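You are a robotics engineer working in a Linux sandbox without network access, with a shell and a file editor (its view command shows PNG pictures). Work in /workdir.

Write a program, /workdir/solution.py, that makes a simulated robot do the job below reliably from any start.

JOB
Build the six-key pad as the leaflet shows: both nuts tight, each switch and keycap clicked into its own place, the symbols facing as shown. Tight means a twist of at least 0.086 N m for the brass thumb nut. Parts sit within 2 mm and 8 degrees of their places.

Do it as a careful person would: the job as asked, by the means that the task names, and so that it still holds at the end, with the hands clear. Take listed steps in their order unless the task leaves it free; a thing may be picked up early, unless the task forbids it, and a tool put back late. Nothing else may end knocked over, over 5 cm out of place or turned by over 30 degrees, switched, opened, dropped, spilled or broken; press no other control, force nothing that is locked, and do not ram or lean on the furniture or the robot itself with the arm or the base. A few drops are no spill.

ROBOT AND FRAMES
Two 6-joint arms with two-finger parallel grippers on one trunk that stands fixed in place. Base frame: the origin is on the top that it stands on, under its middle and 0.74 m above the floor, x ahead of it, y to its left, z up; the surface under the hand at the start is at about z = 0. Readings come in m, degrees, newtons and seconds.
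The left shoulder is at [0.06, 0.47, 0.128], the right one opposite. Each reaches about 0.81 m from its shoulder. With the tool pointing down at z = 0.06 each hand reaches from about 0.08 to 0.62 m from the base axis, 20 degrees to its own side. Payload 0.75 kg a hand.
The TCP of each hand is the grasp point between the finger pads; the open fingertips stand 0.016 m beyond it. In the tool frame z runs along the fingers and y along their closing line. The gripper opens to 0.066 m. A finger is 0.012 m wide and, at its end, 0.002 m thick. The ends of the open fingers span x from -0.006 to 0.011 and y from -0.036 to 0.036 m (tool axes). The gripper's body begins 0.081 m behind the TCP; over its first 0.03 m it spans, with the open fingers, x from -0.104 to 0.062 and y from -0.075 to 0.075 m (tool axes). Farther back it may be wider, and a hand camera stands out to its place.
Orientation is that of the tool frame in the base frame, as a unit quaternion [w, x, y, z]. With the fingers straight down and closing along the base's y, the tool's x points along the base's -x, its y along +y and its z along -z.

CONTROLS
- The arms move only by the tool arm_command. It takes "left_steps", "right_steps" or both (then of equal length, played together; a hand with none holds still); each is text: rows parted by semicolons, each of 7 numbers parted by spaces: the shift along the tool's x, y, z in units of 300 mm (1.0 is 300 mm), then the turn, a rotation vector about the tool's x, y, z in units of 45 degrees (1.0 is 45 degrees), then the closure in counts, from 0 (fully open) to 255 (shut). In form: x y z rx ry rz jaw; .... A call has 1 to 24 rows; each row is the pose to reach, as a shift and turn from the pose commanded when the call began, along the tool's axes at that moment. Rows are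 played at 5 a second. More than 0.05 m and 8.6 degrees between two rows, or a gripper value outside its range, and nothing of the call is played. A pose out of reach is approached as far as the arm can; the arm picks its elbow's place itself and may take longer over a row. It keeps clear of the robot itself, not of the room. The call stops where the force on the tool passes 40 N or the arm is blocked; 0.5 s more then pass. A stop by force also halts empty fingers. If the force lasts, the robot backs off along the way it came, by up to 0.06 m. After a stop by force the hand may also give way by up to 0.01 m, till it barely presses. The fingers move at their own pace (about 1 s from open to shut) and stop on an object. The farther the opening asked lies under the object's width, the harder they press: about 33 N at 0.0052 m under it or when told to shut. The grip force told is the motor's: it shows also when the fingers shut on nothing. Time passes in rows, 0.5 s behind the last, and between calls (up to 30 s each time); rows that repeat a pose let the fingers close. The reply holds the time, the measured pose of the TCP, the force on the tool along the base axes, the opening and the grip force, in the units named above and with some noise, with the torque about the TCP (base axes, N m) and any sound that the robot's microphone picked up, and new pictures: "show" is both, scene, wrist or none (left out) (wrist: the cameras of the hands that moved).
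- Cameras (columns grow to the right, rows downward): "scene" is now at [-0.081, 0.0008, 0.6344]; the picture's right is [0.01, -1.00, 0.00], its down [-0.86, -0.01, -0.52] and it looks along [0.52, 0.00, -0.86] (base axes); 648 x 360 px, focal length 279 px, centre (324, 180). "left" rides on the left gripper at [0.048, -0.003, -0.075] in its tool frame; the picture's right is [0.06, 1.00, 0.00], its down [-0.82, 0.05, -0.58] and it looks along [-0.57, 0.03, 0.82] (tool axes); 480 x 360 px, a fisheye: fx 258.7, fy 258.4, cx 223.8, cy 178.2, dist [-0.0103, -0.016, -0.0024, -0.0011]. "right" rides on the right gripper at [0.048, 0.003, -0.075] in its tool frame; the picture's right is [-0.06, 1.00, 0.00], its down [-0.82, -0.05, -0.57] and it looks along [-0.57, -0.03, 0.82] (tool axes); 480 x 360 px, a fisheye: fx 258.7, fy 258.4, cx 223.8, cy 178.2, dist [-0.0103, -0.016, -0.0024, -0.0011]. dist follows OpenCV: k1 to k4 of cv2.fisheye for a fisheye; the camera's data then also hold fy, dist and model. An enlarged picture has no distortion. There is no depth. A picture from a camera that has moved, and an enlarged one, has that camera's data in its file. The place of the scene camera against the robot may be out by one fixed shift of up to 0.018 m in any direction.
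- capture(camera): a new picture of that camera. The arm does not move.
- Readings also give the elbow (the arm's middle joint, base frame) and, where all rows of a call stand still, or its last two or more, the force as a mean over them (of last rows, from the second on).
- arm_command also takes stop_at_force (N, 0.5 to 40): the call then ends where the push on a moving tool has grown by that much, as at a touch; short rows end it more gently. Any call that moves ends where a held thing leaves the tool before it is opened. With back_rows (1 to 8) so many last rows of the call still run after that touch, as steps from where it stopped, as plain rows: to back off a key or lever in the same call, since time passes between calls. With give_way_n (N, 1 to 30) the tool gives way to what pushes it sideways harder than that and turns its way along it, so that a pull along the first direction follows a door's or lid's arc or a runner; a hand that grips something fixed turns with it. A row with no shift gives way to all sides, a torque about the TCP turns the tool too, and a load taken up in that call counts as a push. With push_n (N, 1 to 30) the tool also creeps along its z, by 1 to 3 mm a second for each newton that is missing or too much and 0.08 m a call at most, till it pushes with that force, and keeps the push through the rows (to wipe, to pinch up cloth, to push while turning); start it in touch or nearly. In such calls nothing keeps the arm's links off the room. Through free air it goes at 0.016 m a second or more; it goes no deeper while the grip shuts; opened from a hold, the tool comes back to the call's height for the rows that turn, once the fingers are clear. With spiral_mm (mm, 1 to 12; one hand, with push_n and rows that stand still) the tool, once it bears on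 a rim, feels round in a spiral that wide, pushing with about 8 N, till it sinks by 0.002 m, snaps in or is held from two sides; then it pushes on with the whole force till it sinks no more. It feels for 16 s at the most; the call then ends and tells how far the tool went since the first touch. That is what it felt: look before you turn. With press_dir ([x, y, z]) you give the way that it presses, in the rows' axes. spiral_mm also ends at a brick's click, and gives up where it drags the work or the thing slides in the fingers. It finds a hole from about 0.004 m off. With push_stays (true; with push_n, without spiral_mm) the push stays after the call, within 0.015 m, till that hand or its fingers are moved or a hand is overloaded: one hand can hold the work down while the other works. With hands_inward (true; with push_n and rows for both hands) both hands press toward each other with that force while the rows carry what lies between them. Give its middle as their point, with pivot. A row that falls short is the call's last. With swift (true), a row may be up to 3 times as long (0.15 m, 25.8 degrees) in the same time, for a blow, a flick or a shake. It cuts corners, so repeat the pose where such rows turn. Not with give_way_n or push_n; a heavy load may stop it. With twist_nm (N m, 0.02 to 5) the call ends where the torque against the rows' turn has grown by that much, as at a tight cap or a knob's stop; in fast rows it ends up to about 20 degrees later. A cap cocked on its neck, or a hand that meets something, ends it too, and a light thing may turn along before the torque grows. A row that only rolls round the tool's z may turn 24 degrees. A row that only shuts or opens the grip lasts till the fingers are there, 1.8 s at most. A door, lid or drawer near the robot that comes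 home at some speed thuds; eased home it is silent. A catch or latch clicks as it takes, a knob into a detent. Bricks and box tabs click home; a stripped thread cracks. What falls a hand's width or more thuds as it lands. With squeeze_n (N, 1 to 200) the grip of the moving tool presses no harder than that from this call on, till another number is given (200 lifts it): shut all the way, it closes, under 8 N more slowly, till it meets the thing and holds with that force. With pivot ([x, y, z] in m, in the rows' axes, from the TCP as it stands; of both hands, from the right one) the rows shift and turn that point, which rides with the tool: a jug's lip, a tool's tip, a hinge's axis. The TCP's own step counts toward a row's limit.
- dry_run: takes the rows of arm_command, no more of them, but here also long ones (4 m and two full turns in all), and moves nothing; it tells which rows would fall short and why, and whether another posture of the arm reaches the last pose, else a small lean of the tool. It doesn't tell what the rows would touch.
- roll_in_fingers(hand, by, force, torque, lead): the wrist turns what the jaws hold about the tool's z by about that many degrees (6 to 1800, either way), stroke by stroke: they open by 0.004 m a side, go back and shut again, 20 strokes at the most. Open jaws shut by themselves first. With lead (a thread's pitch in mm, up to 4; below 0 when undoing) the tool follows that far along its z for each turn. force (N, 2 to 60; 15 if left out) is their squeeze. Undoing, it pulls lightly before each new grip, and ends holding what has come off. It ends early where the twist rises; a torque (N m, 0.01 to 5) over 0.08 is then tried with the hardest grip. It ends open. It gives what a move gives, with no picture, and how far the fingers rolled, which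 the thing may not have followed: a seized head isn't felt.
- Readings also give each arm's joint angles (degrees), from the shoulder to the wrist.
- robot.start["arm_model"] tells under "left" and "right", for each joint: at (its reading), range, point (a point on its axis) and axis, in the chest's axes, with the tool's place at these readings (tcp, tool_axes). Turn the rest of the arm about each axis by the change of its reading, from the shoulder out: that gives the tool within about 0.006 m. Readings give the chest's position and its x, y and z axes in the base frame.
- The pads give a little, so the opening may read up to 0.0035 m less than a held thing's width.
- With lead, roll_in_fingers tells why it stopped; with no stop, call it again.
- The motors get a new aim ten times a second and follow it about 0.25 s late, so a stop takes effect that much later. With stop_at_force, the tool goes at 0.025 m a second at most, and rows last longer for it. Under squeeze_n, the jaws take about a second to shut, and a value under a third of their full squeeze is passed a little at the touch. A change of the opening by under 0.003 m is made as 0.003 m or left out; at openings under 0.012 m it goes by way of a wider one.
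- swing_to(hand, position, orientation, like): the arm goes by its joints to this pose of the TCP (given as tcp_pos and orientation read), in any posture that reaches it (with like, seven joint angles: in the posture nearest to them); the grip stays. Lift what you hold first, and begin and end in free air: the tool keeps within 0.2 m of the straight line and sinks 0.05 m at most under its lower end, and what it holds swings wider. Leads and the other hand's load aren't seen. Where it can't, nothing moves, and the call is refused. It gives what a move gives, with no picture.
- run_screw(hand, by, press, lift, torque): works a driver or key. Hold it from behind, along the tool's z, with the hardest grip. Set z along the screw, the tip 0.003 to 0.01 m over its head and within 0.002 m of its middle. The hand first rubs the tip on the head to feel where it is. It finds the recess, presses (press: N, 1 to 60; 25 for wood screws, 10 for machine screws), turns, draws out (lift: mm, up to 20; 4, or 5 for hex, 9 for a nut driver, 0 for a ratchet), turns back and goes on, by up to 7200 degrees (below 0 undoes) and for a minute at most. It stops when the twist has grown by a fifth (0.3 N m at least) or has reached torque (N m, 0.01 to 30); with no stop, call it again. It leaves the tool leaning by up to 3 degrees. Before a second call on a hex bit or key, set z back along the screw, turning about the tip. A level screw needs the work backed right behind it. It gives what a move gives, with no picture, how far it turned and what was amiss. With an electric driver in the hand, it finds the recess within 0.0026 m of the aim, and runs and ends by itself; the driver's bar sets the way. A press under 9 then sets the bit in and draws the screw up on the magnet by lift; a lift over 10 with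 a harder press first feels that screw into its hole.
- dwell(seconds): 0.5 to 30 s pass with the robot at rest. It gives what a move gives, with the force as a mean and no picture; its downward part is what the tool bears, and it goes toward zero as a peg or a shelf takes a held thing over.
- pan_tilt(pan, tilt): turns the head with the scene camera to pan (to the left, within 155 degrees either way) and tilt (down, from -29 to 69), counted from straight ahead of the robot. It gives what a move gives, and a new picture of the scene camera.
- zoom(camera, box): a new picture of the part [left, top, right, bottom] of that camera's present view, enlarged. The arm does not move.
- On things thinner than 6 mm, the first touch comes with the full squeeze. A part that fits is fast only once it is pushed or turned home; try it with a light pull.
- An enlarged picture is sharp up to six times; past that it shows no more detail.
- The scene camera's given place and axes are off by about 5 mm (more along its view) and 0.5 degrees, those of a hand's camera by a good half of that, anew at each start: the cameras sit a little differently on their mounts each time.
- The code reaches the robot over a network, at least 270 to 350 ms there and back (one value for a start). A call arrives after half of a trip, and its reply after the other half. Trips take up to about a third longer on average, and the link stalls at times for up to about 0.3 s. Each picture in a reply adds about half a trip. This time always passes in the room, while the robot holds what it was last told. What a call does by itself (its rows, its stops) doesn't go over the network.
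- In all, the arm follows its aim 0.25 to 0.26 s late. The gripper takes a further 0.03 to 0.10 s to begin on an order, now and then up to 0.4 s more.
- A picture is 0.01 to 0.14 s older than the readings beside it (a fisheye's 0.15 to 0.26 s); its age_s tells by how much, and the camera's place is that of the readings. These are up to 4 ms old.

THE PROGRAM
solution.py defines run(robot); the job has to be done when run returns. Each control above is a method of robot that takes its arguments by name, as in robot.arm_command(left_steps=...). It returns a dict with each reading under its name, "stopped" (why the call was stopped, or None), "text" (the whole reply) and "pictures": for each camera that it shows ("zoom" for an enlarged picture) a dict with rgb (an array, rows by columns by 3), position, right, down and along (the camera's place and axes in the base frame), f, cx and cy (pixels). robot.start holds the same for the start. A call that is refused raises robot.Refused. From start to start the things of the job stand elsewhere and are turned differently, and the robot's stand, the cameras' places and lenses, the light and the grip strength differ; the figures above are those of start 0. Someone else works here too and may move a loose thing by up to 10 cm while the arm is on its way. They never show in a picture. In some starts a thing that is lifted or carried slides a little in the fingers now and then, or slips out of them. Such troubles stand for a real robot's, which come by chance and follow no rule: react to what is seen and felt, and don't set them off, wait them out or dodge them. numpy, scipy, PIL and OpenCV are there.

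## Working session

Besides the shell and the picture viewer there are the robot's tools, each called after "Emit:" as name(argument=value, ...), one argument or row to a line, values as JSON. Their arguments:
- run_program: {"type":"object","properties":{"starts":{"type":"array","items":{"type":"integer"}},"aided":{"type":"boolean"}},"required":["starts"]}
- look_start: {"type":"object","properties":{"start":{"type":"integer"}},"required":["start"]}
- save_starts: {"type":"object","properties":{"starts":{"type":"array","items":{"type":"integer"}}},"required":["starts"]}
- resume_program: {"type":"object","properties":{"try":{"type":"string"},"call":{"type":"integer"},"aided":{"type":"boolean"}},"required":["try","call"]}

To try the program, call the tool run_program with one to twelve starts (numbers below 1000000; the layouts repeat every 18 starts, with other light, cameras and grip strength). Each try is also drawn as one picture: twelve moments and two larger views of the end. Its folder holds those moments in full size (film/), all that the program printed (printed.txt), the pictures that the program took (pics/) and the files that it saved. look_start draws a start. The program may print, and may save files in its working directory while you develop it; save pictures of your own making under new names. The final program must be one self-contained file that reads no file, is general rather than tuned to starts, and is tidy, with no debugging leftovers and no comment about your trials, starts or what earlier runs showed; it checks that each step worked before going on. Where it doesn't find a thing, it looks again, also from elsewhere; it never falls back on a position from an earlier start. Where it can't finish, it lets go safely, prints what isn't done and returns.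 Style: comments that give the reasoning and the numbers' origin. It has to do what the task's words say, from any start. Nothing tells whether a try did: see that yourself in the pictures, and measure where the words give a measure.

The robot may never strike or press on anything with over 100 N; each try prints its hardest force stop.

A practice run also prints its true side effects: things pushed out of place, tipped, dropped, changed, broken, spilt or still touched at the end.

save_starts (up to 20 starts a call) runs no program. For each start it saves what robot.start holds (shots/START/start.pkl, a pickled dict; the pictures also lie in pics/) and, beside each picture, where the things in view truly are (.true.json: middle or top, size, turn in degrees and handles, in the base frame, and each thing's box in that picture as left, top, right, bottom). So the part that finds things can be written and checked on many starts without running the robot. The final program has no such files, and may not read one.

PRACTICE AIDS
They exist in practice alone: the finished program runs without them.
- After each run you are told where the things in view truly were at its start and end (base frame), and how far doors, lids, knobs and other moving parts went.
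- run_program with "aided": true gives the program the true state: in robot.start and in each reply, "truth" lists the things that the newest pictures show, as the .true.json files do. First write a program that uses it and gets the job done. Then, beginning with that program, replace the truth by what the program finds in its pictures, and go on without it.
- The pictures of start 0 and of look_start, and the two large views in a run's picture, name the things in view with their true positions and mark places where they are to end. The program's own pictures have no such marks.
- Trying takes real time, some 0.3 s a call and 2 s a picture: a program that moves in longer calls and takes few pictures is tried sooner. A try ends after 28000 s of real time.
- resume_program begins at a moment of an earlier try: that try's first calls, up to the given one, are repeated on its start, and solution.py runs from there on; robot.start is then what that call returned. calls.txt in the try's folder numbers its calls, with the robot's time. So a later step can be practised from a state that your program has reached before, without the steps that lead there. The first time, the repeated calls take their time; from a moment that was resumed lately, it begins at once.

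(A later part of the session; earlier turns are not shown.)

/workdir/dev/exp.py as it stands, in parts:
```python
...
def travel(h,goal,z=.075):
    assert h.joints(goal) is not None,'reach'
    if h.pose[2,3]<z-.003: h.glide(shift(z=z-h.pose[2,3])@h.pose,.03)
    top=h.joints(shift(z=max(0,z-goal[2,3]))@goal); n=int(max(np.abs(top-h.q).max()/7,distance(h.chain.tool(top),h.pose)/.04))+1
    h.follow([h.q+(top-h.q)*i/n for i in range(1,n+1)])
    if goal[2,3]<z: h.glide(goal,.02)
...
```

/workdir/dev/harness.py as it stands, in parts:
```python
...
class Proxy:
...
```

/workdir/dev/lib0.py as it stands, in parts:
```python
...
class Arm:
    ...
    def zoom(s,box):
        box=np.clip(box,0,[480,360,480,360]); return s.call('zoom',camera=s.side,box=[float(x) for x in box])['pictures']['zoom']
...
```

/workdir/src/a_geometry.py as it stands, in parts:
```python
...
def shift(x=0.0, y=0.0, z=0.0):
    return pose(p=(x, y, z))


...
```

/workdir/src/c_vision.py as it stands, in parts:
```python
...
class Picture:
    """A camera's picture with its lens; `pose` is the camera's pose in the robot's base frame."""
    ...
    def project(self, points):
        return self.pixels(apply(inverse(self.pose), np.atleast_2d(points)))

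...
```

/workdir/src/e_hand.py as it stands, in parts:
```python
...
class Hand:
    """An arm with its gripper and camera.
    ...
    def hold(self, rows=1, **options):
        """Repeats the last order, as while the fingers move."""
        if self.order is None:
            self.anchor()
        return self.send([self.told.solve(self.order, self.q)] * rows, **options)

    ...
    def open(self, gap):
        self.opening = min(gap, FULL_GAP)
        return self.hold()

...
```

```bash
cd /workdir
cat > solution.py <<'EOF'
import sys; sys.path.insert(0,'/workdir/dev')
from exp import *
def run(robot):
    R=Proxy(robot); H={s:Hand(R,s) for s in('left','right')}; out={'start':robot.start}
    for s,h in H.items(): travel(h,shift(.28,.52 if s=='left' else -.52,.2)@DOWN)
    r=R.pan_tilt(pan=0,tilt=62); out['whole']=r['pictures']['scene']; pic=Picture(out['whole'])
    P=pic.project([(x,y,0) for x in(-.05,.56) for y in(-.48,.48)]); lo,hi=P.min(0).clip(0,(648,360)),P.max(0).clip(0,(648,360))
    w,hh=176,98; nx,ny=np.ceil((hi-lo)/(w-4,hh-4)).astype(int); out['tiles']=[]
    for v in np.linspace(lo[1],hi[1]-hh,ny):
        for u in np.linspace(lo[0],hi[0]-w,nx):
            out['tiles'].append(R.zoom(camera='scene',box=[u,v,u+w,v+hh])['pictures']['zoom'])
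    out['truth']=R.truth; out['q']={s:h.q for s,h in H.items()}
    pickle.dump(out,open('survey.pkl','wb'))
EOF
```

```text
(no output)
```

Emit:
run_program(
  starts=[109,110,111,112,113,114,115,116,117],
  aided=true,
)

```text
start 109: the program ran to its end; ended at 13 s after 11 calls; force stops 0; side effects: none; picture: runs/030_start109/film.png
truly, at the start (base frame, m): keypad base middle [0.311, 0.003, 0.016], turned -94.0 degrees; keypad circuit board middle [0.383, 0.235, 0.016], turned -97.0 degrees; switch plate middle [0.358, -0.255, 0.017], turned -90.0 degrees; brass thumb nut middle [0.112, -0.05, 0.006], turned -175.0 degrees; brass thumb nut middle [0.175, -0.257, 0.006], turned 85.0 degrees; red key switch middle [0.397, 0.003, 0.008], turned -158.0 degrees; yellow key switch middle [0.126, 0.226, 0.008], turned -118.0 degrees; blue key switch middle [0.127, 0.34, 0.008], turned 106.0 degrees; brown key switch middle [0.083, 0.28, 0.008], turned -15.0 degrees; green key switch middle [0.164, 0.153, 0.008], turned -76.0 degrees; purple key switch middle [0.204, -0.137, 0.008], turned 96.0 degrees; white keycap middle [0.186, 0.02, 0.006], turned -123.0 degrees; teal keycap middle [0.268, -0.28, 0.006], turned 120.0 degrees; grey keycap middle [0.388, -0.083, 0.006], turned -154.0 degrees; orange keycap middle [0.4, -0.123, 0.006], turned 174.0 degrees; black keycap middle [0.28, -0.208, 0.006], turned -99.0 degrees
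truly, at the end (base frame, m): keypad base middle [0.311, 0.003, 0.016], turned -94.0 degrees; keypad circuit board middle [0.383, 0.235, 0.016], turned -97.0 degrees; switch plate middle [0.358, -0.255, 0.017], turned -90.0 degrees; brass thumb nut middle [0.112, -0.05, 0.006], turned -175.0 degrees; brass thumb nut middle [0.175, -0.257, 0.006], turned 85.0 degrees; red key switch middle [0.397, 0.003, 0.008], turned -158.0 degrees; yellow key switch middle [0.126, 0.226, 0.008], turned -118.0 degrees; blue key switch middle [0.127, 0.34, 0.008], turned 106.0 degrees; brown key switch middle [0.083, 0.28, 0.008], turned -15.0 degrees; green key switch middle [0.164, 0.153, 0.008], turned -76.0 degrees; purple key switch middle [0.204, -0.137, 0.008], turned 96.0 degrees; white keycap middle [0.186, 0.02, 0.006], turned -123.0 degrees; teal keycap middle [0.268, -0.28, 0.006], turned 120.0 degrees; grey keycap middle [0.388, -0.083, 0.006], turned -154.0 degrees; orange keycap middle [0.4, -0.123, 0.006], turned 174.0 degrees; black keycap middle [0.28, -0.208, 0.006], turned -99.0 degrees

start 110: the program ran to its end; ended at 14 s after 14 calls; force stops 0; side effects: none; picture: runs/030_start110/film.png
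truly, at the start (base frame, m): keypad base middle [0.247, 0.011, 0.016], turned 89.0 degrees; keypad circuit board middle [0.37, 0.26, 0.015], turned -87.0 degrees; switch plate middle [0.286, -0.201, 0.003], turned -70.0 degrees; brass thumb nut middle [0.111, -0.059, 0.006], turned 51.0 degrees; brass thumb nut middle [0.437, 0.181, 0.006], turned -150.0 degrees; red key switch middle [0.289, 0.147, 0.008], turned 81.0 degrees; yellow key switch middle [0.386, 0.111, 0.008], turned -95.0 degrees; blue key switch middle [0.153, -0.028, 0.008], turned 13.0 degrees; brown key switch middle [0.413, 0.044, 0.008], turned -81.0 degrees; green key switch middle [0.438, 0.272, 0.008], turned -149.0 degrees; purple key switch middle [0.18, 0.146, 0.008], turned 174.0 degrees; white keycap middle [0.069, -0.099, 0.006], turned -162.0 degrees; teal keycap middle [0.342, 0.0, 0.006], turned -73.0 degrees; grey keycap middle [0.136, -0.313, 0.006], turned -126.0 degrees; orange keycap middle [0.159, 0.107, 0.006], turned 69.0 degrees; black keycap middle [0.412, -0.286, 0.006], turned 6.0 degrees
truly, at the end (base frame, m): keypad base middle [0.247, 0.011, 0.016], turned 89.0 degrees; keypad circuit board middle [0.37, 0.26, 0.015], turned -87.0 degrees; switch plate middle [0.286, -0.201, 0.003], turned -70.0 degrees; brass thumb nut middle [0.111, -0.059, 0.006], turned 51.0 degrees; brass thumb nut middle [0.437, 0.181, 0.006], turned -150.0 degrees; red key switch middle [0.289, 0.147, 0.008], turned 81.0 degrees; yellow key switch middle [0.386, 0.111, 0.008], turned -95.0 degrees; blue key switch middle [0.153, -0.028, 0.008], turned 13.0 degrees; brown key switch middle [0.413, 0.044, 0.008], turned -81.0 degrees; green key switch middle [0.438, 0.272, 0.008],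 turned -149.0 degrees; purple key switch middle [0.18, 0.146, 0.008], turned 174.0 degrees; white keycap middle [0.069, -0.099, 0.006], turned -162.0 degrees; teal keycap middle [0.342, 0.0, 0.006], turned -73.0 degrees; grey keycap middle [0.136, -0.313, 0.006], turned -126.0 degrees; orange keycap middle [0.159, 0.107, 0.006], turned 69.0 degrees; black keycap middle [0.412, -0.286, 0.006], turned 6.0 degrees

start 111: the program ran to its end; ended at 14 s after 14 calls; force stops 0; side effects: none; picture: runs/030_start111/film.png
truly, at the start (base frame, m): keypad base middle [0.258, -0.043, 0.016], turned -87.0 degrees; keypad circuit board middle [0.428, 0.202, 0.004], turned -74.0 degrees; switch plate middle [0.366, -0.273, 0.017], turned -99.0 degrees; brass thumb nut middle [0.368, 0.032, 0.006], turned -26.0 degrees; brass thumb nut middle [0.147, -0.058, 0.006], turned -70.0 degrees; red key switch middle [0.101, 0.086, 0.008], turned -51.0 degrees; yellow key switch middle [0.291, 0.297, 0.008], turned 61.0 degrees; blue key switch middle [0.165, -0.149, 0.008], turned -128.0 degrees; brown key switch middle [0.177, 0.332, 0.008], turned -108.0 degrees; green key switch middle [0.09, 0.138, 0.008], turned 26.0 degrees; purple key switch middle [0.429, -0.052, 0.008], turned 106.0 degrees; white keycap middle [0.404, -0.099, 0.006], turned 12.0 degrees; teal keycap middle [0.129, -0.353, 0.006], turned -56.0 degrees; grey keycap middle [0.298, -0.342, 0.006], turned 158.0 degrees; orange keycap middle [0.301, -0.207, 0.006], turned -108.0 degrees; black keycap middle [0.175, -0.009, 0.006], turned 133.0 degrees
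truly, at the end (base frame, m): keypad base middle [0.258, -0.043, 0.016], turned -87.0 degrees; keypad circuit board middle [0.428, 0.202, 0.004], turned -74.0 degrees; switch plate middle [0.366, -0.273, 0.017], turned -99.0 degrees; brass thumb nut middle [0.368, 0.032, 0.006], turned -26.0 degrees; brass thumb nut middle [0.147, -0.058, 0.006], turned -70.0 degrees; red key switch middle [0.101, 0.086, 0.008], turned -51.0 degrees; yellow key switch middle [0.291, 0.297, 0.008], turned 61.0 degrees; blue key switch middle [0.165, -0.149, 0.008], turned -128.0 degrees; brown key switch middle [0.177, 0.332, 0.008], turned -108.0 degrees; green key switch middle [0.09, 0.138, 0.008], turned 26.0 degrees; purple key switch middle [0.429, -0.052, 0.008], turned 106.0 degrees; white keycap middle [0.404, -0.099, 0.006], turned 12.0 degrees; teal keycap middle [0.129, -0.353, 0.006], turned -56.0 degrees; grey keycap middle [0.298, -0.342, 0.006], turned 158.0 degrees; orange keycap middle [0.301, -0.207, 0.006], turned -108.0 degrees; black keycap middle [0.175, -0.009, 0.006], turned 133.0 degrees

start 112: the program ran to its end; ended at 14 s after 14 calls; force stops 0; side effects: none; picture: runs/030_start112/film.png
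truly, at the start (base frame, m): keypad base middle [0.145, -0.07, 0.016], turned -84.0 degrees; keypad circuit board middle [0.367, 0.205, 0.016], turned -90.0 degrees; switch plate middle [0.295, -0.283, 0.003], turned -91.0 degrees; brass thumb nut middle [0.273, -0.014, 0.006], turned -109.0 degrees; brass thumb nut middle [0.325, 0.061, 0.006], turned -45.0 degrees; red key switch middle [0.067, 0.182, 0.008], turned -17.0 degrees; yellow key switch middle [0.136, 0.131, 0.008], turned -140.0 degrees; blue key switch middle [0.13, 0.083, 0.008], turned 107.0 degrees; brown key switch middle [0.125, 0.293, 0.008], turned 137.0 degrees; green key switch middle [0.439, 0.126, 0.008], turned -42.0 degrees; purple key switch middle [0.205, 0.295, 0.008], turned 146.0 degrees; white keycap middle [0.319, -0.415, 0.006], turned 166.0 degrees; teal keycap middle [0.229, -0.202, 0.006], turned 166.0 degrees; grey keycap middle [0.039, -0.273, 0.006], turned 150.0 degrees; orange keycap middle [0.242, -0.329, 0.006], turned -53.0 degrees; black keycap middle [0.414, -0.141, 0.006], turned 118.0 degrees
truly, at the end (base frame, m): keypad base middle [0.145, -0.07, 0.016], turned -84.0 degrees; keypad circuit board middle [0.367, 0.205, 0.016], turned -90.0 degrees; switch plate middle [0.295, -0.283, 0.003], turned -91.0 degrees; brass thumb nut middle [0.273, -0.014, 0.006], turned -109.0 degrees; brass thumb nut middle [0.325, 0.061, 0.006], turned -45.0 degrees; red key switch middle [0.067, 0.182, 0.008], turned -17.0 degrees; yellow key switch middle [0.136, 0.131, 0.008], turned -140.0 degrees; blue key switch middle [0.13, 0.083, 0.008], turned 107.0 degrees; brown key switch middle [0.125, 0.293, 0.008], turned 137.0 degrees; green key switch middle [0.439,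 0.126, 0.008], turned -42.0 degrees; purple key switch middle [0.205, 0.295, 0.008], turned 146.0 degrees; white keycap middle [0.319, -0.415, 0.006], turned 166.0 degrees; teal keycap middle [0.229, -0.202, 0.006], turned 166.0 degrees; grey keycap middle [0.039, -0.273, 0.006], turned 150.0 degrees; orange keycap middle [0.242, -0.329, 0.006], turned -53.0 degrees; black keycap middle [0.414, -0.141, 0.006], turned 118.0 degrees

start 113: the program ran to its end; ended at 13 s after 11 calls; force stops 0; side effects: none; picture: runs/030_start113/film.png
truly, at the start (base frame, m): keypad base middle [0.193, -0.103, 0.016], turned 78.0 degrees; keypad circuit board middle [0.305, 0.072, 0.014], turned -88.0 degrees; switch plate middle [0.27, -0.358, 0.01], turned -95.0 degrees; brass thumb nut middle [0.365, -0.364, 0.006], turned -49.0 degrees; brass thumb nut middle [0.393, -0.114, 0.006], turned 65.0 degrees; red key switch middle [0.044, -0.064, 0.008], turned -175.0 degrees; yellow key switch middle [0.125, 0.254, 0.008], turned 11.0 degrees; blue key switch middle [0.247, 0.26, 0.008], turned -157.0 degrees; brown key switch middle [0.09, 0.08, 0.008], turned -118.0 degrees; green key switch middle [0.398, 0.127, 0.008], turned -128.0 degrees; purple key switch middle [0.401, 0.029, 0.008], turned -90.0 degrees; white keycap middle [0.034, -0.144, 0.006], turned -179.0 degrees; teal keycap middle [0.089, 0.013, 0.006], turned -73.0 degrees; grey keycap middle [0.254, -0.231, 0.006], turned -100.0 degrees; orange keycap middle [0.077, -0.156, 0.006], turned -31.0 degrees; black keycap middle [0.354, -0.085, 0.006], turned -163.0 degrees
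truly, at the end (base frame, m): keypad base middle [0.193, -0.103, 0.016], turned 78.0 degrees; keypad circuit board middle [0.305, 0.072, 0.014], turned -88.0 degrees; switch plate middle [0.27, -0.358, 0.01], turned -95.0 degrees; brass thumb nut middle [0.365, -0.364, 0.006], turned -49.0 degrees; brass thumb nut middle [0.393, -0.114, 0.006], turned 65.0 degrees; red key switch middle [0.044, -0.064, 0.008], turned -175.0 degrees; yellow key switch middle [0.125, 0.254, 0.008], turned 11.0 degrees; blue key switch middle [0.247, 0.26, 0.008], turned -157.0 degrees; brown key switch middle [0.09, 0.08, 0.008], turned -118.0 degrees; green key switch middle [0.398, 0.127, 0.008], turned -128.0 degrees; purple key switch middle [0.401, 0.029, 0.008], turned -90.0 degrees; white keycap middle [0.034, -0.144, 0.006], turned -179.0 degrees; teal keycap middle [0.089, 0.013, 0.006], turned -73.0 degrees; grey keycap middle [0.254, -0.231, 0.006], turned -100.0 degrees; orange keycap middle [0.077, -0.156, 0.006], turned -31.0 degrees; black keycap middle [0.354, -0.085, 0.006], turned -163.0 degrees

start 114: the program ran to its end; ended at 13 s after 11 calls; force stops 0; side effects: none; picture: runs/030_start114/film.png
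truly, at the start (base frame, m): keypad base middle [0.312, 0.134, 0.016], turned 14.0 degrees; keypad circuit board middle [0.36, 0.318, 0.016], turned -90.0 degrees; switch plate middle [0.315, -0.192, 0.003], turned -87.0 degrees; brass thumb nut middle [0.247, 0.026, 0.006], turned -158.0 degrees; brass thumb nut middle [0.119, 0.175, 0.006], turned -67.0 degrees; red key switch middle [0.252, -0.098, 0.008], turned 130.0 degrees; yellow key switch middle [0.109, 0.317, 0.008], turned -101.0 degrees; brown key switch middle [0.414, 0.004, 0.008], turned -58.0 degrees; green key switch middle [0.051, 0.107, 0.008], turned -139.0 degrees; purple key switch middle [0.163, 0.3, 0.008], turned -128.0 degrees; white keycap middle [0.178, 0.053, 0.006], turned -162.0 degrees; teal keycap middle [0.259, -0.143, 0.006], turned -127.0 degrees; grey keycap middle [0.31, -0.008, 0.006], turned -22.0 degrees; orange keycap middle [0.138, -0.191, 0.006], turned 65.0 degrees; black keycap middle [0.197, 0.012, 0.006], turned -29.0 degrees; pink keycap middle [0.424, -0.122, 0.006], turned 152.0 degrees
truly, at the end (base frame, m): keypad base middle [0.312, 0.134, 0.016], turned 14.0 degrees; keypad circuit board middle [0.36, 0.318, 0.016], turned -90.0 degrees; switch plate middle [0.315, -0.192, 0.003], turned -87.0 degrees; brass thumb nut middle [0.247, 0.026, 0.006], turned -158.0 degrees; brass thumb nut middle [0.119, 0.175, 0.006], turned -67.0 degrees; red key switch middle [0.252, -0.098, 0.008], turned 130.0 degrees; yellow key switch middle [0.109, 0.317, 0.008], turned -101.0 degrees; brown key switch middle [0.414, 0.004, 0.008], turned -58.0 degrees; purple key switch middle [0.163, 0.3, 0.008], turned -128.0 degrees; white keycap middle [0.178, 0.053, 0.006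], turned -162.0 degrees; teal keycap middle [0.259, -0.143, 0.006], turned -127.0 degrees; grey keycap middle [0.31, -0.008, 0.006], turned -22.0 degrees; orange keycap middle [0.138, -0.191, 0.006], turned 65.0 degrees; black keycap middle [0.197, 0.012, 0.006], turned -29.0 degrees; pink keycap middle [0.424, -0.122, 0.006], turned 152.0 degrees

start 115: the program ran to its end; ended at 14 s after 14 calls; force stops 0; side effects: none; picture: runs/030_start115/film.png
truly, at the start (base frame, m): keypad base middle [0.203, -0.013, 0.016], turned 47.0 degrees; keypad circuit board middle [0.349, 0.221, 0.016], turned -85.0 degrees; switch plate middle [0.305, -0.286, 0.003], turned -73.0 degrees; brass thumb nut middle [0.367, -0.064, 0.006], turned -33.0 degrees; brass thumb nut middle [0.046, 0.131, 0.006], turned -114.0 degrees; red key switch middle [0.337, 0.019, 0.008], turned -83.0 degrees; yellow key switch middle [0.435, 0.215, 0.008], turned -20.0 degrees; blue key switch middle [0.372, 0.058, 0.008], turned -143.0 degrees; brown key switch middle [0.39, -0.011, 0.008], turned -86.0 degrees; green key switch middle [0.441, 0.1, 0.008], turned 99.0 degrees; purple key switch middle [0.186, 0.113, 0.008], turned -32.0 degrees; white keycap middle [0.413, -0.112, 0.006], turned -14.0 degrees; teal keycap middle [0.217, -0.138, 0.006], turned 93.0 degrees; grey keycap middle [0.101, -0.334, 0.006], turned -95.0 degrees; orange keycap middle [0.311, -0.434, 0.006], turned -66.0 degrees; black keycap middle [0.261, -0.156, 0.006], turned 17.0 degrees
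truly, at the end (base frame, m): keypad base middle [0.203, -0.013, 0.016], turned 47.0 degrees; keypad circuit board middle [0.349, 0.221, 0.016], turned -85.0 degrees; switch plate middle [0.305, -0.286, 0.003], turned -73.0 degrees; brass thumb nut middle [0.367, -0.064, 0.006], turned -33.0 degrees; brass thumb nut middle [0.046, 0.131, 0.006], turned -114.0 degrees; red key switch middle [0.337, 0.019, 0.008], turned -83.0 degrees; yellow key switch middle [0.435, 0.215, 0.008], turned -20.0 degrees; blue key switch middle [0.372, 0.058, 0.008], turned -143.0 degrees; brown key switch middle [0.39, -0.011, 0.008], turned -86.0 degrees; green key switch middle [0.441, 0.1, 0.008], turned 99.0 degrees; purple key switch middle [0.186, 0.113, 0.008], turned -32.0 degrees; white keycap middle [0.413, -0.112, 0.006], turned -14.0 degrees; teal keycap middle [0.217, -0.138, 0.006], turned 93.0 degrees; grey keycap middle [0.101, -0.334, 0.006], turned -95.0 degrees; orange keycap middle [0.311, -0.434, 0.006], turned -66.0 degrees; black keycap middle [0.261, -0.156, 0.006], turned 17.0 degrees

start 116: the program ran to its end; ended at 14 s after 11 calls; force stops 0; side effects: none; picture: runs/030_start116/film.png
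truly, at the start (base frame, m): keypad base middle [0.19, 0.08, 0.016], turned 20.0 degrees; keypad circuit board middle [0.358, 0.193, 0.016], turned -92.0 degrees; switch plate middle [0.316, -0.209, 0.003], turned -90.0 degrees; brass thumb nut middle [0.15, 0.294, 0.006], turned -166.0 degrees; brass thumb nut middle [0.147, -0.245, 0.006], turned -153.0 degrees; red key switch middle [0.31, -0.055, 0.008], turned 111.0 degrees; yellow key switch middle [0.16, 0.232, 0.008], turned 141.0 degrees; blue key switch middle [0.459, 0.29, 0.008], turned 165.0 degrees; brown key switch middle [0.271, -0.058, 0.008], turned 21.0 degrees; green key switch middle [0.438, 0.193, 0.008], turned 109.0 degrees; purple key switch middle [0.159, -0.018, 0.008], turned -170.0 degrees; white keycap middle [0.164, -0.121, 0.006], turned -19.0 degrees; teal keycap middle [0.258, -0.204, 0.006], turned -64.0 degrees; grey keycap middle [0.136, -0.058, 0.006], turned 83.0 degrees; orange keycap middle [0.423, -0.023, 0.006], turned 54.0 degrees; black keycap middle [0.265, -0.128, 0.006], turned -125.0 degrees
truly, at the end (base frame, m): keypad base middle [0.19, 0.08, 0.016], turned 20.0 degrees; keypad circuit board middle [0.358, 0.193, 0.016], turned -92.0 degrees; switch plate middle [0.316, -0.209, 0.003], turned -90.0 degrees; brass thumb nut middle [0.15, 0.294, 0.006], turned -166.0 degrees; brass thumb nut middle [0.147, -0.245, 0.006], turned -153.0 degrees; red key switch middle [0.31, -0.055, 0.008], turned 111.0 degrees; yellow key switch middle [0.16, 0.232, 0.008], turned 141.0 degrees; blue key switch middle [0.459, 0.29, 0.008], turned 165.0 degrees; brown key switch middle [0.271, -0.058, 0.008], turned 21.0 degrees; green key switch middle [0.438, 0.193, 0.008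], turned 109.0 degrees; purple key switch middle [0.159, -0.018, 0.008], turned -170.0 degrees; white keycap middle [0.164, -0.121, 0.006], turned -19.0 degrees; teal keycap middle [0.258, -0.204, 0.006], turned -64.0 degrees; grey keycap middle [0.136, -0.058, 0.006], turned 83.0 degrees; orange keycap middle [0.423, -0.023, 0.006], turned 54.0 degrees; black keycap middle [0.265, -0.128, 0.006], turned -125.0 degrees

start 117: the program ran to its end; ended at 15 s after 14 calls; force stops 0; side effects: none; picture: runs/030_start117/film.png
truly, at the start (base frame, m): keypad base middle [0.273, 0.075, 0.016], turned -90.0 degrees; keypad circuit board middle [0.332, 0.358, 0.016], turned -84.0 degrees; switch plate middle [0.378, -0.169, 0.017], turned -90.0 degrees; brass thumb nut middle [0.173, 0.361, 0.006], turned -132.0 degrees; brass thumb nut middle [0.234, -0.163, 0.006], turned 49.0 degrees; red key switch middle [0.133, 0.119, 0.008], turned 160.0 degrees; yellow key switch middle [0.175, 0.151, 0.008], turned 61.0 degrees; blue key switch middle [0.423, 0.143, 0.008], turned 112.0 degrees; brown key switch middle [0.141, 0.198, 0.008], turned 156.0 degrees; green key switch middle [0.346, 0.171, 0.008], turned 172.0 degrees; purple key switch middle [0.097, 0.202, 0.008], turned 115.0 degrees; white keycap middle [0.193, -0.125, 0.006], turned 93.0 degrees; teal keycap middle [0.376, 0.032, 0.006], turned 149.0 degrees; grey keycap middle [0.163, -0.251, 0.006], turned 140.0 degrees; orange keycap middle [0.439, 0.043, 0.006], turned -175.0 degrees; black keycap middle [0.189, -0.074, 0.006], turned 109.0 degrees
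truly, at the end (base frame, m): keypad base middle [0.273, 0.075, 0.016], turned -90.0 degrees; keypad circuit board middle [0.332, 0.358, 0.016], turned -84.0 degrees; switch plate middle [0.378, -0.169, 0.017], turned -90.0 degrees; brass thumb nut middle [0.173, 0.361, 0.006], turned -132.0 degrees; brass thumb nut middle [0.234, -0.163, 0.006], turned 49.0 degrees; red key switch middle [0.133, 0.119, 0.008], turned 160.0 degrees; yellow key switch middle [0.175, 0.151, 0.008], turned 61.0 degrees; blue key switch middle [0.423, 0.143, 0.008], turned 112.0 degrees; brown key switch middle [0.141, 0.198, 0.008], turned 156.0 degrees; green key switch middle [0.346, 0.171, 0.008], turned 172.0 degrees; purple key switch middle [0.097, 0.202, 0.008], turned 115.0 degrees; white keycap middle [0.193, -0.125, 0.006], turned 93.0 degrees; teal keycap middle [0.376, 0.032, 0.006], turned 149.0 degrees; grey keycap middle [0.163, -0.251, 0.006], turned 140.0 degrees; orange keycap middle [0.439, 0.043, 0.006], turned -175.0 degrees; black keycap middle [0.189, -0.074, 0.006], turned 109.0 degrees
```

```bash
cd /workdir; ls; ls src dev runs; wc -l src/* dev/*.py
```

```text
dev
mont.py
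pics
runs
shots
solution.py
src
start0
dev:
__pycache__
a1.py
a2.py
a3.py
a4.py
a5.py
a6.py
a7.py
b1.py
b2.py
b3.py
b4.py
b5.py
b6.py
b7.py
b8.py
b9.py
c1.py
c2.py
c3.py
c4.py
c5.py
cal.pkl
dv.py
exp.py
harness.py
lib0.py
vis0.py

runs:
002_start0
003_start0
004_start0
005_start0
006_start2
008_start0
009_start0
010_start0
010_start1
011_start100
011_start101
011_start102
011_start103
011_start104
011_start105
011_start106
011_start107
011_start108
012_start100
012_start103
013_start100
013_start103
014_start105
015_start105
016_start105
017_start105
018_start105
019_start105
020_start105
021_start105
022_start105
023_start105
024_start105
025_start105
026_start105
027_start105
028_start105
029_start105
030_start109
030_start110
030_start111
030_start112
030_start113
030_start114
030_start115
030_start116
030_start117

src:
__pycache__
a_geometry.py
b_shapes.py
c_vision.py
d_arm.py
e_hand.py
      0 src/__pycache__
     85 src/a_geometry.py
    193 src/b_shapes.py
    186 src/c_vision.py
     70 src/d_arm.py
    238 src/e_hand.py
     19 dev/a1.py
     22 dev/a2.py
     42 dev/a3.py
     48 dev/a4.py
     34 dev/a5.py
     24 dev/a6.py
     14 dev/a7.py
     21 dev/b1.py
      9 dev/b2.py
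     35 dev/b3.py
     13 dev/b4.py
     43 dev/b5.py
     52 dev/b6.py
     43 dev/b7.py
     18 dev/b8.py
     18 dev/b9.py
     10 dev/c1.py
     22 dev/c2.py
     15 dev/c3.py
      8 dev/c4.py
      9 dev/c5.py
     53 dev/dv.py
    108 dev/exp.py
     25 dev/harness.py
     78 dev/lib0.py
    156 dev/vis0.py
   1711 total
```

```bash
cd /workdir; cat src/a_geometry.py src/b_shapes.py
```

```text
import time

import cv2
import numpy as np
from scipy.optimize import least_squares, linear_sum_assignment
from scipy.spatial import ConvexHull
from scipy.spatial.transform import Rotation

MM = 1e-3
DEG = np.pi / 180


# ---------------------------------------------------------------- poses (4 x 4, metres)

def pose(R=None, p=None):
    T = np.eye(4)
    if R is not None:
        T[:3, :3] = R
    if p is not None:
        T[:3, 3] = p
    return T


def shift(x=0.0, y=0.0, z=0.0):
    return pose(p=(x, y, z))


def cross_matrix(v):
    return np.array([[0, -v[2], v[1]], [v[2], 0, -v[0]], [-v[1], v[0], 0]])


def rotation(vector):
    return cv2.Rodrigues(np.array(vector, float))[0]


def turn(axis, degrees):
    return pose(rotation(np.eye(3)["xyz".index(axis)] * degrees * DEG))


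def inverse(T):
    return pose(T[:3, :3].T, -T[:3, :3].T @ T[:3, 3])


def apply(T, points):
    return np.asarray(points) @ T[:3, :3].T + T[:3, 3]


def from_vector(x):
    """Pose from a shift and a rotation vector."""
    return pose(rotation(x[3:]), x[:3])


def to_vector(T):
    return np.r_[T[:3, 3], Rotation.from_matrix(T[:3, :3]).as_rotvec()]


def distance(A, B):
    return float(np.linalg.norm(A[:3, 3] - B[:3, 3]))


def angle(A, B):
    """Degrees between the orientations of two poses."""
    return float(np.arccos(np.clip((np.trace(A[:3, :3].T @ B[:3, :3]) - 1) / 2, -1, 1)) / DEG)


def tilt(T):
    """Degrees between a pose's z axis and the vertical."""
    return float(np.arccos(np.clip(T[2, 2], -1, 1)) / DEG)


def bearing(v):
    return float(np.arctan2(v[1], v[0]) / DEG)


def wrap(degrees, period=360):
    return (degrees + period / 2) % period - period / 2


def unit(v):
    return v / (np.linalg.norm(v, axis=-1, keepdims=True) + 1e-12)


def nearest_rotation(M):
    u, _, vt = np.linalg.svd(M)
    return u @ vt
from a_geometry import *


# ---------------------------------------------------------------- wire models

def rect(w, d, z, x=0.0, y=0.0):
    return np.array([[x + w / 2, y + d / 2, z], [x - w / 2, y + d / 2, z],
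                     [x - w / 2, y - d / 2, z], [x + w / 2, y - d / 2, z]])


def ring(r, z, x=0.0, y=0.0, n=24):
    a = np.arange(n) * 2 * np.pi / n
    return np.c_[x + r * np.cos(a), y + r * np.sin(a), np.full(n, z)]


class Shape:
    """What a camera can see of a thing: straight edges, and convex solids that hide edges.

    Built in millimetres, kept in metres. An edge is a row of its two ends and, on a round
    wall, the normals of the two facets beside it: such an edge shows only on the outline.
    """

    def __init__(self):
        self.edges = np.zeros((0, 12))
        self.solids = []
        self.corners = np.zeros((0, 3))

    def line(self, a, b, normals=(0,) * 6):
        self.edges = np.r_[self.edges, [np.r_[np.multiply(a, MM), np.multiply(b, MM), normals]]]
        return self

    def loop(self, points):
        for a, b in zip(points, np.roll(points, -1, 0)):
            self.line(a, b)
        return self

    def solid(self, *outlines):
        points = np.concatenate(outlines) * MM
        self.solids.append(np.unique(ConvexHull(points).equations.round(7), axis=0))
        self.corners = np.r_[self.corners, points]
        return self

    def prism(self, low, high, smooth=False, loops=(True, True)):
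        self.solid(low, high)
        for outline, drawn in zip((low, high), loops):
            if drawn:
                self.loop(outline)
        n = unit(np.cross(np.roll(low, -1, 0) - low, high - low))
        for i in range(len(low)):
            self.line(low[i], high[i], np.r_[n[i - 1], n[i]] if smooth else (0,) * 6)
        return self

    def add(self, other, T=np.eye(4), edges=True):
        """Joins another shape at pose T; without its edges it only hides things."""
        R = T[:3, :3]
        if edges:
            e = other.edges
            moved = np.c_[apply(T, e[:, :3]), apply(T, e[:, 3:6]), e[:, 6:9] @ R.T, e[:, 9:] @ R.T]
            self.edges = np.r_[self.edges, moved]
            self.corners = np.r_[self.corners, apply(T, other.corners)]
        self.solids += [planes @ inverse(T) for planes in other.solids]
        return self

    def hides(self, points, eye):
        """Which of the points are hidden from the eye (both in the shape's frame)."""
        hidden = np.zeros(len(points), bool)
        for planes in self.solids:
            # Clip each line of sight against the solid, shrunk so that its own edges stay out.
            depth = points @ planes[:, :3].T + planes[:, 3] + 0.06 * MM
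            rate = (eye - points) @ planes[:, :3].T
            rate[np.abs(rate) < 1e-12] = 1e-12
            t = -depth / rate
            hidden |= np.where(rate < 0, t, 0).max(1).clip(0) < np.where(rate > 0, t, 1).min(1).clip(None, 1)
        return hidden


# All sizes (mm) were measured by fitting these models to enlarged hand-camera pictures.
# The pad's frame: origin under the base's middle, x along the row of keys, orange stripe at -y.
STUD_X = (-75.0, 75.0)
KEY_X = tuple(19.0 * (i - 2.5) for i in range(6))
DECK_Z, SEAT_Z, STUD_TOP = 15.0, 19.0, 31.0
BOARD_THICK, PLATE_THICK, NUT_HEIGHT, CAP_HEIGHT = 1.6, 5.0, 12.0, 11.0
HOUSING_TOP, STEM_TOP = 6.65, 10.8
PLATE_TOP = SEAT_Z + BOARD_THICK + PLATE_THICK


def rounded(w, d, r, z):
    arc = ring(r, 0, n=16)
    return np.array([corner + arc[(4 * i + k) % 16]
                     for i, corner in enumerate(rect(w - 2 * r, d - 2 * r, z)) for k in range(5)])


def base_shape():
    s = Shape().prism(rounded(189.8, 83.9, 8, 12), rounded(186.2, 80.1, 6.5, DECK_Z), True)
    s.solid(rounded(189.8, 83.9, 8, 1), rounded(189.8, 83.9, 8, 12))
    for y in (-9, 9):
        s.prism(rect(120, 3.1, DECK_Z, y=y), rect(120, 3.1, 18.7, y=y))
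    for x in STUD_X:
        s.prism(ring(6.03, DECK_Z, x, n=6), ring(6.03, 18.9, x, n=6))
        s.prism(ring(2.05, SEAT_Z, x, n=12), ring(2.05, STUD_TOP - 1.1, x, n=12), True, (False, False))
        s.prism(ring(2.05, STUD_TOP - 1.1, x, n=12), ring(1.22, STUD_TOP, x, n=12), True, (False, True))
    return s.loop(rect(170.2, 5.15, DECK_Z + 0.05, y=-33.95))


def board_shape():
    top = BOARD_THICK
    s = Shape().solid(rect(170, 32, 0), rect(170, 32, top)).solid(rect(34, 20, 0, -43, 24), rect(34, 20, top, -43, 24))
    outline = np.array([(85, 16), (-26, 16), (-26, 34), (-60, 34), (-60, 16), (-85, 16), (-85, -16), (85, -16)])
    for z in (0, top):
        s.loop(np.c_[outline, np.full(8, z)])
    for x in STUD_X + KEY_X:
        s.loop(ring(4.1, top, x, n=16)).loop(ring(2.3 if x in STUD_X else 2.16, top, x, n=16))
    return s


def plate_shape():
    top = PLATE_THICK
    s = Shape().prism(rect(170, 32, 0), rect(170, 32, top))
    for x in STUD_X:
        s.loop(ring(2.2, top, x, n=16))
    for x in KEY_X:
        s.loop(rect(14.24, 14.24, top, x))
    return s


def nut_shape():
    return Shape().prism(ring(8.9, 3), ring(8.9, NUT_HEIGHT), True).loop(ring(2.39, NUT_HEIGHT, n=16))


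def plus(long, short, z):
    a, b = long / 2, short / 2
    return np.array([(x * c - y * s, x * s + y * c, z) for c, s in ((1, 0), (0, 1), (-1, 0), (0, -1))
                     for x, y in ((a, -b), (a, b), (b, b))])


def switch_shape():
    """Origin in the middle of the flange's underside, which comes to lie on the plate."""
    s = Shape().prism(ring(1.25, -7.9, n=12), ring(1.82, -4.9, n=12), True, (False, False))
    s.prism(rect(12.2, 12.2, -4.9), rect(13.95, 13.95, -3.05), loops=(True, False))
    s.prism(rect(13.95, 13.95, -3.05), rect(13.95, 13.95, 0), loops=(False, False))
    s.prism(rect(15.5, 15.5, 0), rect(15.5, 15.5, 1.17))
    s.prism(rect(14.55, 14.55, 1.17), rect(13.46, 13.46, HOUSING_TOP), loops=(False, True))
    s.loop(rect(6.7, 6.7, HOUSING_TOP)).loop(plus(4, 1.35, STEM_TOP))
    for w, d in ((4, 1.35), (1.35, 4)):
        s.solid(rect(w, d, HOUSING_TOP), rect(w, d, STEM_TOP))
    return s


def triangle(back, point):
    return [(back, -3.7), (point, 0), (back, 3.7)]


def cap_shape(symbol):
    s = Shape().prism(rect(18, 18, 0), rect(15.5, 15.5, CAP_HEIGHT))
    for outline in symbol:
        s.loop(np.c_[np.array(outline)[:, :2], np.full(len(outline), CAP_HEIGHT)])
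    return s


SYMBOLS = {"white": [triangle(4.9, 0), triangle(0, -4.9)],
           "teal": [triangle(-3, 4.2)],
           "grey": [triangle(-4.9, 0), triangle(0, 4.9)],
           "orange": [rect(6.4, 6.4, 0)],
           "black": [rect(8.7, 2, 0)],
           "pink": [plus(8.6, 2, 0)]}


# The tool's frame has its origin between the very ends of the fingers, as found by touching the table.

def both_fingers(gap, *points):
    """Points of a finger (y outward from its pad) on both sides, at an opening of `gap` mm."""
    return [np.array([(x, side * (gap / 2 + y), z) for x, y, z in points]) for side in (-1, 1)]


def finger_shape(gap):
    """The fingers' outline near their tips, as the hand's camera sees it."""
    s = Shape()
    for front, outer, rear, knee, root in both_fingers(gap, (4.5, 0.17, 1.8), (4.5, 1.74, 1.8), (-4.82, -0.12, 0.06),
                                                       (9.73, 11.5, -22.5), (-15.7, 2.94, -29.5)):
        s.line(front, rear).line(front, outer).line(outer, knee).line(rear, root)
    return s


def finger_screen(gap):
    """What the fingers hide from the hand's camera, with about 0.4 mm to spare."""
    s = Shape()
    for points in both_fingers(gap, (5.7, -0.3, 0.4), (5.7, 2.1, 0.4), (-5.2, -0.5, 0.4), (-5.2, 2.5, 0.4),
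                               (18, 27, -60), (18, 5, -60), (-33, 7, -75), (-33, 45, -75)):
        s.solid(points)
    for points in both_fingers(gap, (23, 8, -56), (23, 36, -56), (27, 8, -70), (27, 36, -70),
                               (-28, 8, -95), (-28, 50, -95)):
        s.solid(points)
    return s
```

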